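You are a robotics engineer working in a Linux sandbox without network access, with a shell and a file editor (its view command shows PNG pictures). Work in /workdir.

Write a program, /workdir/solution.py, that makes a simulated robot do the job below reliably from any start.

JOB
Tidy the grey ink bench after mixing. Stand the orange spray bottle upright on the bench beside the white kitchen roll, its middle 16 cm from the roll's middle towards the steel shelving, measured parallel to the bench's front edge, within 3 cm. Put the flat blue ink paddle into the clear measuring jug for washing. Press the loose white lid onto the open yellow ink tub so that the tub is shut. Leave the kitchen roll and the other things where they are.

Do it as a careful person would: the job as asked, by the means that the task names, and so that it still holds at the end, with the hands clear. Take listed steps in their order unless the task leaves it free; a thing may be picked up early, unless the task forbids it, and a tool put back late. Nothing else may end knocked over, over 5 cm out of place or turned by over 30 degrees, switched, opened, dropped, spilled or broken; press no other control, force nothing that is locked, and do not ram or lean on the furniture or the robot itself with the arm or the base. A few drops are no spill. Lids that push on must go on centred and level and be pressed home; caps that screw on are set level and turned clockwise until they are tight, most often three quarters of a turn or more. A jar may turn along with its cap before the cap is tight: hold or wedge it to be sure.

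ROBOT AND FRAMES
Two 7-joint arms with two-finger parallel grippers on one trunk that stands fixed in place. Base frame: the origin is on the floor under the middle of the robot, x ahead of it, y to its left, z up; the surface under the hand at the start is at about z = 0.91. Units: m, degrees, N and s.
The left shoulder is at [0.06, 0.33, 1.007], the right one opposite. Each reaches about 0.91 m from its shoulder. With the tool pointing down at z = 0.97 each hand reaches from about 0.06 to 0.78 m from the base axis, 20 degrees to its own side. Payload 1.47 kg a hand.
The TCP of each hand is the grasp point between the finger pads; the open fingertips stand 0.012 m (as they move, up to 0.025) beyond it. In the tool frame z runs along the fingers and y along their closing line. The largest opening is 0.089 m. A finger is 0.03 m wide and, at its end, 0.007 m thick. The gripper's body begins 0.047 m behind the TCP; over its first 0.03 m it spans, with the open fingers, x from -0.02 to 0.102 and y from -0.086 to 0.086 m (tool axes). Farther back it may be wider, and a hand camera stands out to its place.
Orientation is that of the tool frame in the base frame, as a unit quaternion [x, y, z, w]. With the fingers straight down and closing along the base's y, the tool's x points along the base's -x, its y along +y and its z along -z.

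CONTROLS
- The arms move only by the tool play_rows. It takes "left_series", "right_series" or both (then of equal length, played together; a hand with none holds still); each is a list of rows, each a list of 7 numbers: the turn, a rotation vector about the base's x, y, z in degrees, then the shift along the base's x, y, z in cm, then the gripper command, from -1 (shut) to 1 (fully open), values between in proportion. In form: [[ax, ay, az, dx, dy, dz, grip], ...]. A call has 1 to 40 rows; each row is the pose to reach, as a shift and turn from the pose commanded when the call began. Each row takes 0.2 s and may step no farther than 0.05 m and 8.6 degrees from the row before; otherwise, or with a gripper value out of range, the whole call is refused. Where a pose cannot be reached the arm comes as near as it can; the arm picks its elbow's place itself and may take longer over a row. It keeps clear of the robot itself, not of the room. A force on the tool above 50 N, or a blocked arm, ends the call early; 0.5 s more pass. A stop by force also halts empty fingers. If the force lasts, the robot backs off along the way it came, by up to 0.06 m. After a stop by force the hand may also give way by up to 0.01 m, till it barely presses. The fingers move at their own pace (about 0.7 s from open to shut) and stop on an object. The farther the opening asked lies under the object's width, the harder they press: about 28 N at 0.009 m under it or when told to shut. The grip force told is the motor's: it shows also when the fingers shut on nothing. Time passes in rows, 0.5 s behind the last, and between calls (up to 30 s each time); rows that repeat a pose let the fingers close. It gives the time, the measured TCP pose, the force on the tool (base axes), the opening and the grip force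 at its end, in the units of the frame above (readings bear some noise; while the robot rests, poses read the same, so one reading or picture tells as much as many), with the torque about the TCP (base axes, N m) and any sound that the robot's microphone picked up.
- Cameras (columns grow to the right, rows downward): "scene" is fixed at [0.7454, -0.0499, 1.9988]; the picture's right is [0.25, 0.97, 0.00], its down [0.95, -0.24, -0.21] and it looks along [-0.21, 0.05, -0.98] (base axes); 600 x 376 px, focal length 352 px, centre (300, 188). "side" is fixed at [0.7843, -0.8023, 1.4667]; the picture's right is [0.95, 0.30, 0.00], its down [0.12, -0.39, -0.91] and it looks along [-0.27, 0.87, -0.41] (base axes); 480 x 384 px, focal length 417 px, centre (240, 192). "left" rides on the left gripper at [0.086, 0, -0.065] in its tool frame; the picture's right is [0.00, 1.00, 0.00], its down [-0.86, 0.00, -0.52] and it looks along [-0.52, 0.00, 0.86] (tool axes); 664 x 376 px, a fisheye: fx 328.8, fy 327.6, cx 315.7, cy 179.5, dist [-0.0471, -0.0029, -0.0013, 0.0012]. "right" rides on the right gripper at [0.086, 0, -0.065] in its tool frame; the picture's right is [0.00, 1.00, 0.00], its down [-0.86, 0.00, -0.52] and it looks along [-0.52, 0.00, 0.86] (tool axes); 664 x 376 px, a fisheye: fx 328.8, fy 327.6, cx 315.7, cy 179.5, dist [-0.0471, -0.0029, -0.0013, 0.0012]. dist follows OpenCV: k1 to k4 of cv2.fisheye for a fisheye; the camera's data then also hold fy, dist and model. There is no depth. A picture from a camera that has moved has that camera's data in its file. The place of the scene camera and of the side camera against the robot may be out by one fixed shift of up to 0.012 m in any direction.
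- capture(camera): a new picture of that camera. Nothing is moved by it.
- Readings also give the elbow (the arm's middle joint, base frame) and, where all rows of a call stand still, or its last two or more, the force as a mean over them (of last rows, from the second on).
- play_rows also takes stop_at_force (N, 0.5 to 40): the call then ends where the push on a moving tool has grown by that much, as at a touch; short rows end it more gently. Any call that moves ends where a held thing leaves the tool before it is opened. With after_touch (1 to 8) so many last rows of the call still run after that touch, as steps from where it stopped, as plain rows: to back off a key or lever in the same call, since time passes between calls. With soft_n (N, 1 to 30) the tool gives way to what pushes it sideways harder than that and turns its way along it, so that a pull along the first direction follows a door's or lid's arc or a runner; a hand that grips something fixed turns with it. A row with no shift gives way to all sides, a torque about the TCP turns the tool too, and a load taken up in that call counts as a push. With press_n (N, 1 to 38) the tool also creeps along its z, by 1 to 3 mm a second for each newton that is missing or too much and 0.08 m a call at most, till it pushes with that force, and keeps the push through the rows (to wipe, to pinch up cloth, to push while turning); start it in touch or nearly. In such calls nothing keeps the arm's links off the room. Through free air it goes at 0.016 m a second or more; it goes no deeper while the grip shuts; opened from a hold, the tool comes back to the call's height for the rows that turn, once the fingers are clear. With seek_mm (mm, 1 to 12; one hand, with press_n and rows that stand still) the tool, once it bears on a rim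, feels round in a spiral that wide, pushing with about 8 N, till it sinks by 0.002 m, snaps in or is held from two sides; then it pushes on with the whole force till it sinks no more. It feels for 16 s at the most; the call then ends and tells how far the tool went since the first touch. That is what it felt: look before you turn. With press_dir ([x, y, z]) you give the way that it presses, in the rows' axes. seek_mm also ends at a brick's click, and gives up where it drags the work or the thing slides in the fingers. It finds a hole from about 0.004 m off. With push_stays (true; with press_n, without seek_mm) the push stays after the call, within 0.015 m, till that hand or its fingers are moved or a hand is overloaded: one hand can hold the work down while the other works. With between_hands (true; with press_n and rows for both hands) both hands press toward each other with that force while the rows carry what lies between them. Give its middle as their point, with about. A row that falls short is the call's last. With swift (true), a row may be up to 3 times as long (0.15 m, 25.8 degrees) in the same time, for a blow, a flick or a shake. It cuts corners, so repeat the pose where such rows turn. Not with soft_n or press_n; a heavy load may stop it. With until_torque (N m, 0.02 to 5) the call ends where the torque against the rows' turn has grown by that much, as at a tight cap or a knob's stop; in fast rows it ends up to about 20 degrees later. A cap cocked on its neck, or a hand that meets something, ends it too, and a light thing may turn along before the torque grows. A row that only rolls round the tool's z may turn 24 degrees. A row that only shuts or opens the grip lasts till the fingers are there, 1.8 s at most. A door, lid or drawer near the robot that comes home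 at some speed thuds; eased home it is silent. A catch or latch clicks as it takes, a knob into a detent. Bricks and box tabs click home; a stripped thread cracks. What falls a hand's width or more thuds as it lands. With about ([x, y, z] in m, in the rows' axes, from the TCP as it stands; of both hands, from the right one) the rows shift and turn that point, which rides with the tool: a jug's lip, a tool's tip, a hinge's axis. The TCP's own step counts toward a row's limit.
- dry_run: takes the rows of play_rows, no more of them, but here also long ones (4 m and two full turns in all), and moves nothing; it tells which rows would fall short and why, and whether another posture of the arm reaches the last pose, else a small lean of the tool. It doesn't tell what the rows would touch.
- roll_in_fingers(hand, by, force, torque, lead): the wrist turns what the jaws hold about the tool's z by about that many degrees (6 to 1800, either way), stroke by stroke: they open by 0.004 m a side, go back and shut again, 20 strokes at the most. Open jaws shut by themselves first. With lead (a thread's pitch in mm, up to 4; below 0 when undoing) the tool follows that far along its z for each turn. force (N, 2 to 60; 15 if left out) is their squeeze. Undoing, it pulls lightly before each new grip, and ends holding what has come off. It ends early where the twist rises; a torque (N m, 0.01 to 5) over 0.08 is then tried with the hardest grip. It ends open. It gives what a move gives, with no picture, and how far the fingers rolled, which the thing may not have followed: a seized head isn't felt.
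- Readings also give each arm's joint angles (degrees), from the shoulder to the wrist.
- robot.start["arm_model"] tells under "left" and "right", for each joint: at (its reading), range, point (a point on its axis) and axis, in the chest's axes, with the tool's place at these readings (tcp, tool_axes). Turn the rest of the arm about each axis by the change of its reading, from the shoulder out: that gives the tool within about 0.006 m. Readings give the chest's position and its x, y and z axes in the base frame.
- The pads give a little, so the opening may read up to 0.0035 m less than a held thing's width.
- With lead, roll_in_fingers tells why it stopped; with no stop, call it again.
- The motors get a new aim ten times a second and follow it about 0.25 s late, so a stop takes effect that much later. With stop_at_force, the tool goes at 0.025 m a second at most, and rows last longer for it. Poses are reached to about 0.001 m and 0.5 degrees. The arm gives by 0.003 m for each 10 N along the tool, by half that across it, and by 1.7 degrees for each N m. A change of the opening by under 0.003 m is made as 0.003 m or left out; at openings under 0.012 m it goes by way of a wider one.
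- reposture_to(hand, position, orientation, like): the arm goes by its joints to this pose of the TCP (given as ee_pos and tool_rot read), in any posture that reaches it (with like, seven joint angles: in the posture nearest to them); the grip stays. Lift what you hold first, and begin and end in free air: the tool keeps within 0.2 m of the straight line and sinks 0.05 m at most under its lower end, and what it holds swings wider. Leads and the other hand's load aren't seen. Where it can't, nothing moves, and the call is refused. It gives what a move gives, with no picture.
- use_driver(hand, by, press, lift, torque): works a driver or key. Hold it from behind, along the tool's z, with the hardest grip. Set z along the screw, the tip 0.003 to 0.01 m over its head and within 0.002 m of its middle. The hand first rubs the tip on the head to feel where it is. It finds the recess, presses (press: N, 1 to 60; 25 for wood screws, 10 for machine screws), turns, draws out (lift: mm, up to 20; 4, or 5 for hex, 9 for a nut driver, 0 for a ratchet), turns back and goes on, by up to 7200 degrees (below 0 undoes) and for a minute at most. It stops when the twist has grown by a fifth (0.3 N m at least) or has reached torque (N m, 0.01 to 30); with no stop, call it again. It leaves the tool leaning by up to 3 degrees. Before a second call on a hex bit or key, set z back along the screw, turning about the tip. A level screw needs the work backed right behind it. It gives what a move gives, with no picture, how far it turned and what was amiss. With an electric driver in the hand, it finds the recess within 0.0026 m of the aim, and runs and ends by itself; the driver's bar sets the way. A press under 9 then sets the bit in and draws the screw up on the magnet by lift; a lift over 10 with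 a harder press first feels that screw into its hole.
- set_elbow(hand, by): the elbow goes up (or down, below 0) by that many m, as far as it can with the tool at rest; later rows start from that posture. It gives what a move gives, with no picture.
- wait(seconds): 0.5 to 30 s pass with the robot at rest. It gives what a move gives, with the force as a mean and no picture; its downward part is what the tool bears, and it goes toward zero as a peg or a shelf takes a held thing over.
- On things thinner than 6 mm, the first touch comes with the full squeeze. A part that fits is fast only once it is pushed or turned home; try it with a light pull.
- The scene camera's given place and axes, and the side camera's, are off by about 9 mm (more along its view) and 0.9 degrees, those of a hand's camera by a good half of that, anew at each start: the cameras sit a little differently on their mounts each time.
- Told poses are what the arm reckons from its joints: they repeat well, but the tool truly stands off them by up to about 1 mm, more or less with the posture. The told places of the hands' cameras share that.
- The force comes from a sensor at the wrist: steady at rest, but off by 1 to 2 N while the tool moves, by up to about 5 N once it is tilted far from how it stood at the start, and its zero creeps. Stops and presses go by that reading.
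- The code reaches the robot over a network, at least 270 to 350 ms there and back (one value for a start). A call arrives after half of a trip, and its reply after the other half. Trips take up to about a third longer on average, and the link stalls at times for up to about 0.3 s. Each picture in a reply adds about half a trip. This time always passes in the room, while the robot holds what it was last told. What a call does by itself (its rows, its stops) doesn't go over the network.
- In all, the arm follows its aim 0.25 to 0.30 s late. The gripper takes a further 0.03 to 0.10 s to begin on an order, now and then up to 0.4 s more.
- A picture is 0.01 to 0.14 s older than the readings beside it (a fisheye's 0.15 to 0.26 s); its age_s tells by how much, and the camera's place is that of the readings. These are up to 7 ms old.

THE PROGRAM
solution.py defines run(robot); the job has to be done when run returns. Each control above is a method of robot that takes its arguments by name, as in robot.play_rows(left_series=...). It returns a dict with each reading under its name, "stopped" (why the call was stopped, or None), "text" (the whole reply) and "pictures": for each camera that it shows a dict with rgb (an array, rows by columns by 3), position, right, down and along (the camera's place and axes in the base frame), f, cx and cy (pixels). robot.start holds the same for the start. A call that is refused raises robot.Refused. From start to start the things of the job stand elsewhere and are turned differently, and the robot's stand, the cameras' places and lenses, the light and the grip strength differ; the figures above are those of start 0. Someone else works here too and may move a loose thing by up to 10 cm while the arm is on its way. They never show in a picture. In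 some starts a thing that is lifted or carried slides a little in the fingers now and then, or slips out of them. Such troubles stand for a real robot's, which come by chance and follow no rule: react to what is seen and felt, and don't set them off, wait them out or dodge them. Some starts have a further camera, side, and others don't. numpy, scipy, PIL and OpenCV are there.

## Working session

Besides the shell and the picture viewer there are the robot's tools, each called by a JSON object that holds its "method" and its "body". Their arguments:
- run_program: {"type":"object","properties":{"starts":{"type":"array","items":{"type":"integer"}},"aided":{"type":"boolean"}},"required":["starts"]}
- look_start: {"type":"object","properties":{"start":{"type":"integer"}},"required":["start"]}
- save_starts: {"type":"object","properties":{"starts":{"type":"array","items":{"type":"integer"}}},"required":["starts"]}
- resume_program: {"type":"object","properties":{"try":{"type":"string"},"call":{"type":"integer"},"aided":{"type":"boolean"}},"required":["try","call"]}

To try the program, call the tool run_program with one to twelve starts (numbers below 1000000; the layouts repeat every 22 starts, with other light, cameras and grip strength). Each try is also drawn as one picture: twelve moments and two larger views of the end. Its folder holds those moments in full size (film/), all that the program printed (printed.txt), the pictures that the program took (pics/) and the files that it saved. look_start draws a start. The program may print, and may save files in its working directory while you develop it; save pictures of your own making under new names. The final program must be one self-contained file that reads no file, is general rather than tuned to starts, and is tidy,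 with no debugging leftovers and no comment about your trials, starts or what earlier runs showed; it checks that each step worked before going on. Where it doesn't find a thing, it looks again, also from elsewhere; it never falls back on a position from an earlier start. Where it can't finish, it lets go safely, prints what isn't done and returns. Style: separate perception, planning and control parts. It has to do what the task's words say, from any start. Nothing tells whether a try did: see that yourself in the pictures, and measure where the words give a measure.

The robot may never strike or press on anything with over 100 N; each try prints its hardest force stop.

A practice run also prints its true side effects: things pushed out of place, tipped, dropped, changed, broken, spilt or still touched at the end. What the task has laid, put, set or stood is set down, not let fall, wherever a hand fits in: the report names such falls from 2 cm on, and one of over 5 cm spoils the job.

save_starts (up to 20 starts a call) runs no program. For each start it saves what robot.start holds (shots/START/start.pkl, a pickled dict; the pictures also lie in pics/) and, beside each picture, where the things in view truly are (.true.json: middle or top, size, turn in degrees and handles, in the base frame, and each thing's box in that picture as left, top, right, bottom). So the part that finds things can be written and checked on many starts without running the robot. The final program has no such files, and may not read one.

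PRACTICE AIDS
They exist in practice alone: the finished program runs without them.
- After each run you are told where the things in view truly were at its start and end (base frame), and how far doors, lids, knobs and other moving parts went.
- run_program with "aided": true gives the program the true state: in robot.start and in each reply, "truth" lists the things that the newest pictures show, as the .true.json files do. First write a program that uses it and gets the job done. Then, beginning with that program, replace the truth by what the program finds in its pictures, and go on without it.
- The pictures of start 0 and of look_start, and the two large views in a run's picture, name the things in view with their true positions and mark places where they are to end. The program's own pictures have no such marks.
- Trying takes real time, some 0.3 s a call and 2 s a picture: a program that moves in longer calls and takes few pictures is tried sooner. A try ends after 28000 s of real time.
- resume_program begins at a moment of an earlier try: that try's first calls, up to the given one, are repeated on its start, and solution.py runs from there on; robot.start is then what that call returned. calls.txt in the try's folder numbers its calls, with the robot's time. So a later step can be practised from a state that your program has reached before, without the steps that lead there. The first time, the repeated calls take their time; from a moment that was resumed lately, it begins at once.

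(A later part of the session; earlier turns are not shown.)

```bash
cd /workdir; cat src/p1c_eyes.py src/p2a_paths.py
```

```text
# ----- Keeping the scene up to date -----

SURE = {"bottle": 0.55, "paddle": 0.65, "brush": 0.5,
        "tub": 0.5, "roll": 0.5, "lid": 0.5, "jug": 0.18}


def displacement(name, before, after):
    """How far a thing has moved: the most for any corner, or for the middle if round."""
    if name in RINGS:
        return norm(place_of(after - before))
    corners = SHAPES[name].corners
    return norm(transform(after, corners) - transform(before, corners)).max()


class Eyes:
    """Takes pictures and writes what they show into the scene."""

    def __init__(self, driver, scene):
        self.driver, self.scene = driver, scene
        self.cameras = tuple(driver.robot.start["pictures"])
        self.fixed = tuple(camera for camera in self.cameras if camera not in HANDS)
        self.mounts = {}
        self.random = np.random.default_rng(0)

    def view(self, camera, picture):
        centres, radii = zip(*(self.driver.balls(hand) for hand in HANDS))
        return View(camera, picture, (np.vstack(centres), np.concatenate(radii)),
                    self.mounts.get(camera, np.eye(4)))

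    def look(self, *cameras):
        return [self.view(camera, self.driver.picture(camera))
                for camera in cameras or self.cameras]

    def learn_room(self, views):
        self.mounts = calibrate(views)
        self.scene.front, self.scene.wall, self.scene.end = find_bench(views)

    def search(self, views, name, near=None):
        """Look for a thing all over the bench, or within reach of a place."""
        if name in RINGS:
            area = SEARCH_AREA if near is None else around(place_of(near), 0.13)
            return find_round(views, name, self.scene, area)
        return find_coloured(views, name, self.scene, self.random)

    def find(self, views, names):
        """Search afresh for these things; those not found are struck from the scene."""
        for name in names:
            self.scene.things.pop(name, None)
        for name in names:
            found, certainty = self.search(views, name)
            if certainty > SURE[name]:
                self.scene.things[name] = found

    def check(self, views, name, known):
        if name in RINGS:
            return fit_rings(views, RINGS[name], known)
        return fit_outline(views, name, known, freedom=(0.01, 0.1), witnesses=1)

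    def review(self, views, names):
        """Follow up these things; tells which have moved and which are not confirmed."""
        moved, unsure = [], []
        for name in names:
            known = self.scene.things[name]
            found, certainty = self.check(views, name, known)
            if certainty is not None and certainty < 1.2 * SURE[name]:
                elsewhere, better = self.search(views, name, known)
                if better > 1.4 * certainty:
                    found, certainty = elsewhere, better
            if (certainty or 0.0) < SURE[name]:
                unsure.append(name)
            elif displacement(name, known, found) > 0.012:
                self.scene.things[name] = found
                moved.append(name)
        return moved, unsure

    def measure(self, views, name):
        """Refine where a resting thing is from close views; tells whether they show it."""
        known = self.scene.things[name]
        if name in RINGS:
            found, certainty = fit_rings(views, RINGS[name], known, reach=0.012)
        else:
            freedom = np.array([(0.004, 0.004, 0.001), (0.02, 0.01, 0.03)])
            found, certainty = fit_outline(views, name, known, freedom, witnesses=1)
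        if (certainty or 0.0) > SURE[name]:
            self.scene.things[name] = found
        return (certainty or 0.0) > SURE[name]

    def grasp_seen(self, views, hand, name, grasp):
        """The tool's pose in the frame of what it holds, as the views show it."""
        tool = self.driver.pose(hand)
        shape, held = SHAPES[name], tool @ inverse(grasp)
        found, certainty = fit_outline(views, name, held, freedom=(0.01, 0.15), witnesses=1)
        if (certainty or 0.0) < 1.2 * SURE[name]:
            swung = tool @ pose(axes=about(Y, np.array([-40, -25, -12, 12, 25, 40]) * DEG))
            guesses = [*(swung @ inverse(grasp)), *nudged(held, shape, X * [[-0.02], [0.02]], 0 * X)]
            fits = [fit_outline(views, name, guess) for guess in guesses]
            found, certainty = max(fits + [(found, certainty)], key=lambda fit: fit[1] or 0.0)
        return inverse(found) @ tool if (certainty or 0.0) > SURE[name] else grasp


# =============================================================================
# Planning: paths, grasps and places, rated on a model of the whole robot
# =============================================================================

BLOCKED = 1000.0
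EASY_POSTURE = np.array([0, -46, 0, 115, 0, 69, 0]) * DEG


def reaching(position, tilt, yaw=0.0):
    """Tool pose with the fingers raised forward from straight down, camera on top."""
    return pose(position, about(Z, yaw) @ about(Y, -tilt) @ axes_from(-Z, X))


def ready_pose(hand):
    return reaching((0.40, 0.33 * SIDE[hand], 1.31), 42 * DEG)


def aside_pose(hand):
    return reaching((0.30, 0.45 * SIDE[hand], 1.36), 50 * DEG, -20 * DEG * SIDE[hand])


def blend(start, end, share, long_way=False):
    """Orientations (n, k, 3, 3) between two: the tool's axis swings over by the
    shortest way while the tool twists about it, the short or the long way round."""
    normal = np.cross(start[..., 2], end[..., 2])
    angle = np.arctan2(norm(normal), (start[..., 2] * end[..., 2]).sum(-1))
    swing = unit(normal) * angle[..., None]
    rest = (rotation(swing) @ start).swapaxes(-1, -2) @ end
    twist = np.arctan2(rest[..., 1, 0], rest[..., 0, 0])
    twist = twist - 2 * np.pi * np.sign(twist) * long_way
    swung = rotation(swing[..., None, :] * share[..., None]) @ start[..., None, :, :]
    return swung @ about(Z, twist[..., None] * share)


def line(start, end, steps=4):
    """Straight paths (..., steps, 4, 4) that begin one step after the start."""
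    share = np.arange(1, steps + 1) / steps
    first, last = place_of(start)[..., None, :], place_of(end)[..., None, :]
    return pose(first + (last - first) * share[:, None],
                blend(axes_of(start), axes_of(end), share))


def curves(start, ends, random, steps=22):
    """One randomly arched path from the start to each of the ends."""
    count = len(ends)
    time = np.arange(1, steps + 1) / steps
    share = (time + (1 - np.cos(np.pi * time)) / 2)[:, None] / 2
    spread = random.uniform(0, 1, (count, 1))
    first, last = place_of(start), place_of(ends)
    knots = [np.broadcast_to(first, last.shape)]
    for along in (1 / 3, 2 / 3):
        knot = first + (last - first) * along * random.uniform(0.3, 1.4, (count, 1))
        knots.append(knot + spread * random.normal((0, 0, 0.13), 0.1, (count, 3)))
    weights = (1 - share) ** (3, 2, 1, 0) * share ** (0, 1, 2, 3) * (1, 3, 3, 1)
    places = weights @ np.stack(knots + [last], 1)
    begin, finish = random.uniform(0, 0.35, (2, count, 1)) * spread
    turned = np.clip((share.T - begin) / (1 - begin - finish), 0, 1)
    bow = spread * random.normal(0, 0.3, (count, 3))
    axes = blend(axes_of(start), axes_of(ends), turned, random.random(count) < 0.3)
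    return pose(places, rotation(bow[:, None] * np.sin(np.pi * share)) @ axes)


class Leg(NamedTuple):
    """A stretch of motion, as alternative tool paths (n, k, 4, 4)."""
    paths: np.ndarray
    opening: float
    skip: tuple = ()          # things that are no obstacle to it
    load: np.ndarray = None   # balls round what is carried, in the tool frame
    low: bool = False         # the fingers are meant to come down to the bench
    alone: bool = False       # the other arm will not stand where it is now


class Stance(NamedTuple):
    """How an arm stands."""
    tool: np.ndarray
    joints: np.ndarray
    opening: float


class Route(NamedTuple):
    """A path, which of the ends it leads to, its cost and the joints when all is done."""
    path: np.ndarray
    index: int
    cost: float
    joints: np.ndarray


class Planner:
    """Finds motions for one arm at a time, given the scene and the robot's state."""

    def __init__(self, state, scene):
        self.state, self.scene, self.arms = state, scene, state.arms
        self.random = np.random.default_rng(0)

    def body(self, hand, joints, leg):
        """Centres (n, k, m, 3) and radii of the balls round the arm and its load."""
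        centres, radii = self.arms[hand].balls(joints.reshape(-1, 7), leg.opening)
        centres = centres.reshape(joints.shape[:2] + (-1, 3))
        if leg.load is not None:
            centres = np.concatenate([centres, transform(leg.paths, leg.load[:, :3])], 2)
            radii = np.r_[radii, leg.load[:, 3]]
        return centres, radii

    def gaps(self, centres, radii, leg, other_arm):
        """The room (n, k) round a body at each step of its paths."""
        first_link = len(hand_balls(0))
        gaps = self.scene.distance(centres, leg.skip)
        above = centres[..., 2] - BENCH
        above[..., first_link:first_link + 2] = 1.0
        if leg.low:
            fingers = above[..., :FINGER_BALLS]
            fingers[fingers > radii[:FINGER_BALLS] - 0.001] = 1.0
        gaps = np.minimum(np.minimum(gaps, above), norm(centres[..., :2]) - 0.06) - radii
        gaps = gaps.min(-1)
        if other_arm is not None:
            other, sizes = other_arm
            for i in range(FINGER_BALLS - 4, len(sizes)):
                apart = norm(centres - other[..., i, None, :]) - radii - sizes[i]
                gaps = np.minimum(gaps, apart.min(-1) - 0.005)
        return gaps

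    def strain(self, hand, start, joints, misses):
        """Cost of joint paths: their length, and nearness to limits and singularities."""
        low, high = self.arms[hand].limits
        margin = np.minimum(joints - low, high - joints)
        margin[..., 3] = np.minimum(joints[..., 3] - 15 * DEG, 162 * DEG - joints[..., 3])
        margin = margin.min((1, 2))
        start = np.broadcast_to(start, joints[:, 0].shape)[:, None]
        steps = np.diff(joints, axis=1, prepend=start)
        straight_wrist = np.exp(-(joints[..., 5] / (12 * DEG)) ** 2).mean(1)
        twisted = (joints[:, -1, [2, 4]] ** 2).sum(1)
        cost = (0.08 * norm(steps).sum(1) + 0.3 * (steps ** 2).sum(2).max(1) + 0.1 * twisted
                + straight_wrist + np.exp(-np.maximum(margin, 0) / (8 * DEG)))
        return cost + BLOCKED * ((misses.max(1) > 0.002) | (margin < 3 * DEG))

    def rate(self, hand, start, leg, least=0.0):
        """End postures and costs of a leg's paths; less room than least blocks one."""
        joints, misses = self.arms[hand].follow(start, leg.paths)
        cost = self.strain(hand, start, joints, misses)
        able = cost < BLOCKED
        if able.any():
            leg = leg._replace(paths=leg.paths[able])
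            centres, radii = self.body(hand, joints[able], leg)
            other = None if leg.alone else self.state.balls(OTHER[hand])
            gaps = self.gaps(centres, radii, leg, other)
            tight = np.exp(-np.maximum(gaps, 0) / 0.012)
            cost[able] += 1.5 * (tight.max(1) + tight.mean(1)) + 8 * tight.max(1) ** 4
            cost[able] += BLOCKED * (gaps.min(1) < least)
            if leg.load is not None:
                load = centres[:, :, -len(leg.load):]
                outside = np.maximum(0.05 - self.scene.inset(load.mean(2)), 0)
                height = load[..., 2].min(2) - BENCH
                cost[able] += 40 * outside.mean(1) + 4 * height.mean(1)
                if "tub" in self.scene.things:
                    from_ink = norm((load - place_of(self.scene.things["tub"]))[..., :2]).min(2)
                    cost[able] += 40 * np.maximum(TUB_RADIUS + 0.03 - from_ink, 0).mean(1)
        return joints[:, -1], cost

    def plausible(self, hand, tools, opening, skip=()):
        """Which tool poses are roughly in reach and leave the gripper itself free."""
        balls = hand_balls(opening)
        wrists = place_of(backed(tools, 0.247))
        able = (norm(wrists - self.arms[hand].shoulder) < 0.73) & (wrists[:, 2] > BENCH + 0.04)
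        leg = Leg(tools[able, None], opening, skip, low=True)
        able[able] = self.gaps(transform(leg.paths, balls[:, :3]), balls[:, 3], leg, None)[:, 0] > 0
        return able

    def postures(self, hand, tools):
        """The joints with which the arm would come to tool poses from its ready pose."""
        return self.arms[hand].follow(EASY_POSTURE, line(ready_pose(hand), tools, 7))[0][:, -1]

    def stance(self, hand):
        return Stance(self.state.pose(hand), self.state.joints(hand), self.state.opening(hand))

    def room_at(self, hand, stance, leg):
        leg = leg._replace(paths=stance.tool[None, None])
        centres, radii = self.body(hand, stance.joints[None, None], leg)
        return self.gaps(centres, radii, leg, self.state.balls(OTHER[hand])).min()

    def route(self, hand, ends, skip=(), load=None, then=(), costs=0.0, tries=160,
              stance=None, homing=0.0):
        """The best path through free air to one of the ends, from a stance or from where
        the arm is. The legs in then, which hold one path for each end, must be possible
        after it. Homing is how much it matters that the arm ends in an easy posture."""
        ends, stance = ends.reshape(-1, 4, 4), stance or self.stance(hand)
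        leg = Leg(None, stance.opening, skip, load)
        least = min(self.room_at(hand, stance, leg) - 0.002, 0.003)
        for count in (tries, 3 * tries):
            chosen = np.arange(count) % len(ends)
            paths = curves(stance.tool, ends[chosen], self.random)
            joints, cost = self.rate(hand, stance.joints, leg._replace(paths=paths), least)
            cost += np.broadcast_to(costs, len(ends))[chosen] + homing * norm(joints - EASY_POSTURE)
            for later in then:
                later = later._replace(paths=later.paths.reshape(len(ends), -1, 4, 4)[chosen])
                joints, more = self.rate(hand, joints, later)
                cost += more
            best = cost.argmin()
            if cost[best] < BLOCKED:
                return Route(paths[best], chosen[best], cost[best], joints[best])
        raise Setback(f"there is no free way for the {hand} hand")

    def viewpoint(self, hand, target, distance, slant):
        """A path to where the hand's camera has a free look at a target, from about
        that distance; slant is how far from straight above it may well look."""
        count = 120
        lean = self.random.normal(0, slant, (count, 3)) * (1, 1, 0)
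        eyes = target + unit(Z + lean) * distance * self.random.uniform(0.9, 1.5, (count, 1))
        cameras = pose(eyes, axes_from(target - eyes, about(Z, self.random.uniform(-4, 1, count)) @ X))
        tools = cameras @ pose(axes=about(X, -0.12)) @ inverse(CAMERA_IN_TOOL)
        centres, radii = self.state.balls(OTHER[hand])
        sight = np.linspace(eyes, target, 12)[:-2]
        hidden = (norm(sight[..., None, :] - centres) - radii).min((0, 2)) < 0.03
        hidden |= self.scene.distance(sight[:-2]).min(0) < 0.0
        costs = 0.5 * norm(lean) / slant + 2 * norm(eyes - target) / distance + 5 * hidden
        return self.route(hand, tools, costs=costs, tries=3 * count)
```

```bash
cd /workdir; cat src/p2b_places.py src/p2c_lid.py src/p3a_state.py
```

```text
# ----- Picking and placing the bottle and the paddle -----

BACK_OFF, LIFT = 0.07, 0.07
APPROACH_OPENING = {"bottle": OPEN, "paddle": 0.052}
BOTTLE_FROM_ROLL = np.array([0.0, -0.16, 0.0])


class Options(NamedTuple):
    """Alternative poses, each with a cost and the height from which it is approached."""
    poses: np.ndarray
    costs: np.ndarray
    rises: np.ndarray

    def take(self, index):
        return Options(*(part[index] for part in self))

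    def best(self, count, extra=0.0):
        """The cheapest few that stay possible with these extra costs, which are added."""
        costs = self.costs + extra
        order = np.argsort(costs)[:count]
        return self._replace(costs=costs).take(order[costs[order] < BLOCKED])


def options(poses, costs=0.0, rise=LIFT):
    poses = np.reshape(poses, (-1, 4, 4))
    return Options(poses, np.zeros(len(poses)) + costs, np.full(len(poses), rise))


def grasp_axes(across, tilt, face, roll):
    """Tool axes that close across a thing and lean towards its x by a tilt."""
    along = face * np.cross(X, across) * np.cos(tilt) + X * np.sin(tilt)
    return axes_from(along, np.cross(roll * across, along))


def grasps_of(name):
    """Tool poses in a thing's frame at which the fingers can take it."""
    grasps, costs, ways = [], [], list(itertools.product((-1, 1), (-1, 1)))
    for tilt, (face, roll) in itertools.product(np.arange(-35, 56, 5) * DEG, ways):
        if name == "bottle":
            for across, height, shallow in itertools.product((Y, Z), (0.06, 0.076), (0.0, 0.008)):
                outward = -face * np.cross(X, across) * (shallow + 0.012 * across[2])
                grasps.append(pose(height * X + outward, grasp_axes(across, tilt, face, roll)))
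                costs.append(50 * shallow + 0.5 * tilt ** 2 + 0.5 * across[1])
        else:
            for x in (-0.098, -0.082, -0.02):
                tip = x * X - face * (0.015 * abs(np.sin(tilt)) - 0.0043) * Z
                grasps.append(backed(pose(tip, grasp_axes(Y, tilt, face, roll)),
                                     fingertip_reach(HANDLE_WIDTH)))
                costs.append(1.2 * tilt ** 2 - 3 * x)
    body = hand_balls(APPROACH_OPENING[name])[FINGER_BALLS:]
    grasps = options(grasps, costs)
    room = (SHAPES[name].distance(transform(grasps.poses, body[:, :3])) - body[:, 3]).min(1)
    return grasps.best(len(room), np.exp(-np.maximum(room, 0) / 0.004) + BLOCKED * (room < 0.002))


def held_width(name, grasp):
    """The opening that a grasp on a thing should give."""
    if name == "paddle":
        return HANDLE_WIDTH
    return np.hypot(BOTTLE_WIDTH * grasp[1, 1], BOTTLE_DEPTH * grasp[2, 1])


def room_for(name, poses, scene, skip=()):
    balls = LOAD_BALLS[name]
    return (scene.distance(transform(poses, balls[:, :3]), (name, *skip)) - balls[:, 3]).min(-1)


def crowding(room, scale):
    return 3 * np.exp(-np.maximum(room, 0) / scale) + BLOCKED * (room < 0.002)


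def bottle_goal(scene):
    return place_of(scene.things["roll"]) + BOTTLE_FROM_ROLL


def goals_of(name, scene):
    """The poses in which a thing counts as put away."""
    headings = about(Z, np.arange(0, 360, 15) * DEG)
    if name == "bottle":
        offsets = np.repeat(np.vstack([0 * X, 0.011 * circle(4)]), len(headings), 0)
        poses = pose(bottle_goal(scene) + offsets, np.tile(headings, (5, 1, 1)) @ about(Y, -90 * DEG))
        room = room_for(name, poses, scene)
        return options(poses, 100 * norm(offsets) + crowding(room, 0.006), rise=0.05).best(120)
    lean = about(Y, 63 * DEG) @ about(X, np.array([0, np.pi]))
    tips = pose(place_of(scene.things["jug"]), headings) @ pose((0.026, 0, JUG_FLOOR + 0.001))
    poses = (tips[:, None] @ pose(axes=lean) @ pose(-PADDLE_HALF * X)).reshape(-1, 4, 4)
    costs = crowding(room_for(name, poses, scene, skip=("jug",)), 0.01)
    if "tub" in scene.things:
        handle_ends = place_of(poses @ pose(-PADDLE_HALF * X))
        apart = norm((handle_ends - place_of(scene.things["tub"]))[:, :2])
        costs += 25 * np.maximum(0.24 - apart, 0)
    return options(poses, costs, rise=JUG_HEIGHT + 0.02).best(48)


def spots_for(name, scene, random, count=260):
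    """Free places where a thing can be laid down in between."""
    tried = 12 * count
    places = on_bench(random.uniform(scene.front, 0.72, tried), random.uniform(-0.3, 0.44, tried),
                      random.uniform(-np.pi, np.pi, tried))
    lying = pose(0.022 * Z, about(Y, 5 * DEG)) if name == "bottle" else pose(0.006 * Z)
    poses = (places @ lying @ pose(axes=about(X, np.pi * random.integers(2, size=tried)))
             @ pose(-SHAPES[name].middle))
    inset = scene.inset(transform(poses, LOAD_BALLS[name][:, :3])).min(1) - 0.03
    room = np.minimum(room_for(name, poses, scene), inset)
    detour = norm(place_of(places - scene.things[name]))
    spots = options(poses, crowding(room, 0.015) + 2 * detour)
    return spots.take(np.flatnonzero(room > 0.015)[:count])


class Transfer(NamedTuple):
    """With which hand and grasp a thing is taken, the path to it and where it may go."""
    cost: float
    hand: str
    grasp: np.ndarray
    path: np.ndarray
    destinations: Options


class Transfers:
    """Chooses hand, grasp and destination for a thing. Where no grasp serves both for
    picking it up and for its goal, it goes by way of a spot where it is taken anew."""

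    RELAY_COST = 7.0

    def __init__(self, planner):
        self.planner, self.scene = planner, planner.scene

    def legs(self, name, tools, rises):
        """The straight ways out of grasping poses: back along the fingers, and up."""
        skip = (name,)
        return [Leg(np.concatenate([tools[:, None], line(tools, ends, 3)], 1),
                    APPROACH_OPENING[name], skip, low=True)
                for ends in (backed(tools, BACK_OFF), shifted(tools, rises[:, None] * Z))]

    def visits(self, hand, name, grasps, places):
        """Costs (grasps, places) of the hand holding the thing at each of the places."""
        tools = (places.poses[None] @ grasps.poses[:, None]).reshape(-1, 4, 4)
        rises = np.tile(places.rises, len(grasps.poses))
        costs = np.full(len(tools), BLOCKED)
        likely = np.flatnonzero(self.planner.plausible(hand, tools, APPROACH_OPENING[name], (name,)))
        if len(likely):
            joints = self.planner.postures(hand, tools[likely])
            costs[likely] = sum(self.planner.rate(hand, joints, leg._replace(alone=True))[1]
                                for leg in self.legs(name, tools[likely], rises[likely])) / 2
            costs[costs >= BLOCKED / 2] = BLOCKED
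        return costs.reshape(len(grasps.poses), len(places.poses))

    def destinations(self, name):
        """Goals and spots in between, each with the cost of what is then still to do."""
        goals, grasps = goals_of(name, self.scene), grasps_of(name)
        spots = spots_for(name, self.scene, self.planner.random)
        onward = np.full(len(spots.poses), BLOCKED)
        for hand in HANDS:
            arriving = (self.visits(hand, name, grasps, goals) + goals.costs).min(1, initial=BLOCKED)
            last = grasps.best(24, arriving)
            leaving = self.visits(hand, name, last, spots) + last.costs[:, None]
            onward = np.minimum(onward, leaving.min(0, initial=BLOCKED))
        spots = spots.best(60, onward + self.RELAY_COST)
        return Options(*(np.concatenate(parts) for parts in zip(goals, spots)))

    def picks(self, name, destinations):
        """The most promising hands and grasps on the thing where it is now."""
        here, grasps, choices = options(self.scene.things[name]), grasps_of(name), []
        for hand in HANDS:
            first = grasps.best(40, self.visits(hand, name, grasps, here)[:, 0])
            onward = self.visits(hand, name, first, destinations) + destinations.costs
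            first = first.best(12, onward.min(1, initial=BLOCKED))
            choices += [(cost, hand, grasp) for cost, grasp in zip(first.costs, first.poses)]
        return [choice[1:] for choice in sorted(choices, key=lambda choice: choice[0])]

    def plan(self, name):
        """The best transfer among those that were thought through to their end."""
        destinations, transfers = self.destinations(name), []
        for hand, grasp in self.picks(name, destinations):
            try:
                way, lifted = self.way_to_pick(hand, name, grasp)
                onward, _ = self.way_to_place(hand, name, grasp, destinations, lifted)
            except Setback:
                continue
            transfers.append(Transfer(way.cost + onward.cost, hand, grasp, way.path, destinations))
            if len(transfers) == 4:
                break
        if not transfers:
            raise Setback(f"neither hand can take the {name}")
        return min(transfers, key=lambda transfer: transfer.cost)

    def way_to_pick(self, hand, name, grasp):
        """The route to just before a grasp, and the arm's stance once the thing is lifted."""
        back, up = self.legs(name, (self.scene.things[name] @ grasp)[None], np.array([LIFT]))
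        stance = self.planner.stance(hand)._replace(opening=APPROACH_OPENING[name])
        way = self.planner.route(hand, back.paths[:, -1], stance=stance,
                                 then=(back._replace(paths=back.paths[:, ::-1]), up))
        return way, Stance(up.paths[0, -1], way.joints, held_width(name, grasp))

    def way_to_place(self, hand, name, grasp, destinations, stance=None):
        """The route with the thing to above one of the destinations, and that destination."""
        balls = LOAD_BALLS[name]
        load = np.c_[seen_from(grasp, balls[:, :3]), balls[:, 3]]
        visits = self.visits(hand, name, options(grasp), destinations)[0]
        is_goal, ways = destinations.costs < self.RELAY_COST, []
        for kind in (is_goal, ~is_goal):
            places = destinations.best(10, visits + BLOCKED * ~kind)
            if len(places.poses) and not any(way.cost < 3 * places.costs[0] for way, _ in ways):
                back, up = self.legs(name, places.poses @ grasp, places.rises)
                with suppress(Setback):
                    way = self.planner.route(hand, up.paths[:, -1], (name,), load, tries=300,
                                             then=(up._replace(paths=up.paths[:, ::-1]), back),
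                                             costs=2 * places.costs, stance=stance)
                    ways.append((way, places.poses[way.index]))
        if not ways:
            raise Setback(f"there is nowhere to put the {name} as it is held")
        return min(ways, key=lambda choice: choice[0].cost)


# ----- The lid is wider than a gripper opens, so both hands clamp it between them -----

CLAMP_OPENING = 0.045     # half open, the two fingers of a hand cradle the lid's edge
CLAMP_RADIUS = 0.0748     # from the lid's middle to a TCP when its fingers touch
CLAMP_PLAY = 0.011        # how much farther out the hands come and go
CLAMP_HEIGHT = fingertip_reach(CLAMP_OPENING) + 0.0012
CARRY_HEIGHT = TUB_HEIGHT + 0.018
LID_SEAT = TUB_HEIGHT - 0.005


def at_height(poses, height):
    return shifted(poses, (BENCH + height - poses[..., 2, 3:]) * Z)


def raised(poses):
    return bool(np.all(poses[..., 2, 3] > BENCH + TUB_HEIGHT / 2))


def clamp_pose(hand, lids, radius=CLAMP_RADIUS):
    """A hand's pose at the edge of lids whose x axes point to the left hand."""
    outward = SIDE[hand] * X
    return lids @ pose(radius * outward + CLAMP_HEIGHT * Z, axes_from(-Z, outward))


def finger_poses(places):
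    """Tool poses that point straight down with shut fingertips on a place, variously turned."""
    return pose(places + fingertip_reach(0) * Z,
                about(Z, np.arange(0, 360, 30) * DEG) @ axes_from(-Z, X))


class Clamp(NamedTuple):
    """Where the lid is taken up and where the tub stands, both turned as the hands are."""
    lid: np.ndarray
    tub: np.ndarray


class Lidding:
    """Plans how the lid gets onto the tub, if need be after being slid to a freer place."""

    def __init__(self, planner):
        self.planner, self.scene = planner, planner.scene

    def legs(self, hand, clamp):
        """One hand's way down to the lid, up, across to the tub, and down and away."""
        wide = CLAMP_RADIUS + CLAMP_PLAY
        beside, leaving = clamp_pose(hand, clamp.lid, wide), clamp_pose(hand, clamp.tub, wide)
        aloft = [at_height(end, CARRY_HEIGHT) for end in clamp]
        below = ("tub",) if raised(clamp.lid) else ()
        stages = [
            (line(shifted(beside, 0.09 * Z), beside, 3), below),
            (clamp_pose(hand, line(clamp.lid, aloft[0], 3)), below),
            (clamp_pose(hand, line(*aloft, 6)), ("tub",)),
            (line(shifted(leaving, 0.09 * Z), shifted(leaving, 0.19 * Z), 4), ("tub",))]
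        return [Leg(paths, CLAMP_OPENING, ("lid", *skip), low=True, alone=True)
                for paths, skip in stages]

    def costs(self, clamps, starts=None):
        """Costs of alternative clamps, for the arms in these postures or in their usual ones."""
        total, bodies = 0, []
        for hand in HANDS:
            legs = self.legs(hand, clamps)
            joints = starts[hand] if starts else self.planner.postures(hand, legs[0].paths[:, 0])
            whole = legs[0]._replace(paths=np.concatenate([leg.paths for leg in legs], 1))
            bodies.append(self.planner.body(
                hand, self.planner.arms[hand].follow(joints, whole.paths)[0], whole))
            for leg in legs:
                joints, cost = self.planner.rate(hand, joints, leg)
                total = total + cost / 4
        (left, sizes), (right, _) = bodies
        links = slice(-len(LINK_BALLS), None)
        apart = np.minimum(*((norm(arm[:, :, links, None] - other[:, :, None]) - sizes[links, None]
                              - sizes).min((1, 2, 3)) for arm, other in ((left, right), (right, left))))
        carried = line(*(at_height(end, CARRY_HEIGHT) for end in clamps), 8)
        total += crowding(apart, 0.012) + crowding(room_for("lid", carried, self.scene, ("tub",)).min(1), 0.005)
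        return np.where(total < BLOCKED / 4, total, BLOCKED)

    def free_headings(self, places, height, radius):
        """For places on the bench, all ways of turning the clamp that leave the hands free."""
        poses = pose(places[:, None], about(Z, np.arange(-15, 196, 15) * DEG))
        flat = shifted(poses.reshape(-1, 4, 4), height * Z)
        free = [self.planner.plausible(hand, clamp_pose(hand, flat, radius), CLAMP_OPENING, ("lid",))
                for hand in HANDS]
        return poses.reshape(-1, 4, 4)[free[0] & free[1]]

    def slides(self):
        """Places to which the lid can be slid in a straight line."""
        here = place_of(self.scene.things["lid"])
        places = here + np.vstack([circle(12) * length for length in (0.03, 0.06, 0.1, 0.14)])
        room = room_for("lid", line(pose(here), pose(places), 8), self.scene).min(1)
        least = min(0.01, room_for("lid", pose(here), self.scene))
        return places[(room >= least) & (self.scene.inset(places) > LID_RADIUS + 0.02)]

    def clamp(self):
        """The best clamp; its lid may lie elsewhere than the lid does now."""
        here = place_of(self.scene.things["lid"])
        wide = CLAMP_RADIUS + CLAMP_PLAY
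        tubs = self.free_headings(place_of(self.scene.things["tub"])[None], TUB_HEIGHT, wide)
        best, least = None, BLOCKED
        slides = np.zeros((0, 3)) if raised(self.scene.things["lid"]) else self.slides()
        for places, toll in ((here[None], 0.0), (slides, 4.0)):
            lids = self.free_headings(places, 0.0, wide)
            first, last = np.nonzero(lids[:, :3, 0] @ tubs[:, :3, 0].T > np.cos(80 * DEG))
            tried = self.planner.random.permutation(len(first))[:400]
            if len(tried) and least > toll + 3:
                clamps = Clamp(lids[first[tried]], tubs[last[tried]])
                turned = 1 - (clamps.lid[:, :3, 0] * clamps.tub[:, :3, 0]).sum(1)
                costs = self.costs(clamps) + toll + 12 * norm(place_of(clamps.lid) - here) + 2 * turned
                if costs.min() < least:
                    best, least = Clamp(*(end[costs.argmin()] for end in clamps)), costs.min()
        if best is None:
            raise Setback("the hands cannot get round the lid")
        return best

    def way_to_clamp(self, hand, clamp):
        legs = self.legs(hand, clamp)
        above = shifted(clamp_pose(hand, clamp.lid, CLAMP_RADIUS + CLAMP_PLAY), 0.09 * Z)
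        return self.planner.route(hand, above, then=legs, tries=320).path

    def best_finger(self, start, end):
        """The hand, and its tool poses, for pushing down on the lid from start to end."""
        choices = []
        for hand in HANDS:
            tools = finger_poses(start)
            joints = self.planner.postures(hand, tools)
            leg = self.finger_leg(tools, end - start)._replace(alone=True)
            choices.append((hand, options(tools).best(4, self.planner.rate(hand, joints, leg)[1])))
        hand, tools = min(choices, key=lambda choice: choice[1].costs.min(initial=BLOCKED))
        if not len(tools.poses):
            raise Setback("no hand can push down on the lid")
        return hand, tools.poses

    def finger_leg(self, tools, slide):
        ends = shifted(tools, slide)
        stages = (shifted(tools, 0.05 * Z), tools, ends, shifted(ends, 0.05 * Z))
        paths = np.concatenate([line(*stage, 3) for stage in zip(stages, stages[1:])], 1)
        return Leg(paths, 0.0, ("lid", "tub") if raised(tools) else ("lid",), low=True)

    def way_to_finger(self, hand, tools, slide):
        return self.planner.route(hand, shifted(tools, 0.05 * Z), then=[self.finger_leg(tools, slide)]).path


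# =============================================================================
# Control: the robot's readings and its motions
# =============================================================================

GIVE = 0.00016       # how far an arm yields sideways for each newton
SQUEEZE = 12.0       # the force with which both hands clamp the lid


class Driver:
    """Plays tool paths on the robot and keeps its latest readings."""

    def __init__(self, robot):
        self.robot, self.reply = robot, robot.start
        self.arms = {hand: Arm(hand, robot.start) for hand in HANDS}
        self.asked = {hand: OPEN for hand in HANDS}
        self.zeros = {hand: np.zeros(3) for hand in HANDS}

    def pose(self, hand):
        axes = Rotation.from_quat(self.reply[f"{hand}_tool_rot"]).as_matrix()
        return pose(self.reply[f"{hand}_ee_pos"], axes)

    def joints(self, hand):
        return np.array(self.reply[f"{hand}_joint angles"]) * DEG

    def opening(self, hand):
        return self.reply[f"{hand}_gripper_width"]

    def force(self, hand):
        """The force on a tool, beyond what it read when last tared."""
        return self.reply.get(f"{hand}_mean force", self.reply[f"{hand}_force"]) - self.zeros[hand]

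    def balls(self, hand):
        centres, radii = self.arms[hand].balls(self.joints(hand)[None], self.opening(hand))
        return centres[0], radii

    def picture(self, camera):
        return self.robot.capture(camera=camera)["pictures"][camera]

    def tare(self):
        self.reply = self.robot.wait(seconds=0.5)
        self.zeros = {hand: self.zeros[hand] + self.force(hand) for hand in HANDS}

    def rows(self, hand, start, path):
        turns = rotation_vector(axes_of(path) @ axes_of(start).T) / DEG
        shifts = (place_of(path) - place_of(start)) * 100
        grips = np.full(len(path), 2 * self.asked[hand] / OPEN - 1)
        return np.c_[turns, shifts, grips].tolist()

    @staticmethod
    def subdivided(paths, pace):
        """The hands' paths with poses put in between, so that no row is too long."""
        counts = 1
        for path in paths.values():
            moves = inverse(path[:-1]) @ path[1:]
            size = np.maximum(norm(place_of(moves)) / 0.04,
                              norm(rotation_vector(axes_of(moves))) / (7.5 * DEG))
            counts = np.maximum(counts, np.ceil(size / pace).astype(int))
        return {hand: np.concatenate([path[:1], *map(line, path[:-1], path[1:], counts)])
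                for hand, path in paths.items()}

    def play(self, paths, pace=1.0, starts=None, **options):
        """Move the hands along their paths; tells whether they got to the end. The
        starts are the poses last commanded, where a load keeps the tools from them."""
        starts = starts or {hand: self.pose(hand) for hand in paths}
        paths = self.subdivided({hand: np.concatenate([starts[hand][None], path.reshape(-1, 4, 4)])
                                 for hand, path in paths.items()}, pace)
        steps = np.arange(1, len(next(iter(paths.values()))))
        for part in np.array_split(steps, -(-len(steps) // 40)):
            series = {f"{hand}_series": self.rows(hand, path[part[0] - 1], path[part])
                      for hand, path in paths.items()}
            self.reply = self.robot.play_rows(**series, **options)
            if self.reply["stopped"] or any("out of reach" in key for key in self.reply):
                return False
        return True

    def move(self, paths, pace=1.0, **options):
        if not self.play(paths, pace, **options):
            raise Setback(f"a move was cut short: {self.reply['stopped'] or 'out of reach'}")

    def grip(self, hand, opening):
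        if opening != self.asked[hand]:
            self.asked[hand] = opening
            self.play({hand: self.pose(hand)})

    def lift_elbow(self, hand):
        self.reply = self.robot.set_elbow(hand=hand, by=0.3)

    def touch(self, hand, expected, force=3.0, beyond=0.015):
        """Lower the tool until it meets something at about the expected pose; tells
        whether it did."""
        start = self.pose(hand)
        near = shifted(expected, min(0.006, start[2, 3] - expected[2, 3]) * Z)
        if self.play({hand: near}, 0.12, stop_at_force=2 * force):
            self.play({hand: shifted(expected, -beyond * Z)}, 0.03, stop_at_force=force)
        return "force" in (self.reply["stopped"] or "")

    def press(self, hand, force, slide=0 * Z):
        """Push along the fingers, moving on sideways if asked; tells whether it snapped."""
        steps = 6 + int(norm(slide) / 0.004)
        start = self.pose(hand)
        self.play({hand: line(start, shifted(start, slide), steps)}, press_n=force)
        return "snap" in str(self.reply.get("heard"))

    def squeeze(self):
        """The force with which the hands press on what is between them."""
        outward = unit(place_of(self.pose("left") - self.pose("right")))
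        return outward @ (self.force("left") - self.force("right")) / 2

    def clamped(self):
        """The pose of a lid between the hands, and how far the hands are from its middle."""
        left, right = (place_of(self.pose(hand)) for hand in HANDS)
        return (pose((left + right) / 2 - CLAMP_HEIGHT * Z, axes_from(Z, left - right)),
                norm(left - right) / 2)

    def carry(self, lids, pace=0.5):
        """Move a clamped lid along a path, and bring the squeeze to what it should be."""
        lid, radius = self.clamped()
        yielded = GIVE * max(self.squeeze(), 0.0) * lid[:3, 0]
        starts = {hand: shifted(self.pose(hand), -SIDE[hand] * yielded) for hand in HANDS}
        self.move({hand: clamp_pose(hand, lids, radius - GIVE * SQUEEZE) for hand in HANDS},
                  pace, starts=starts)
```

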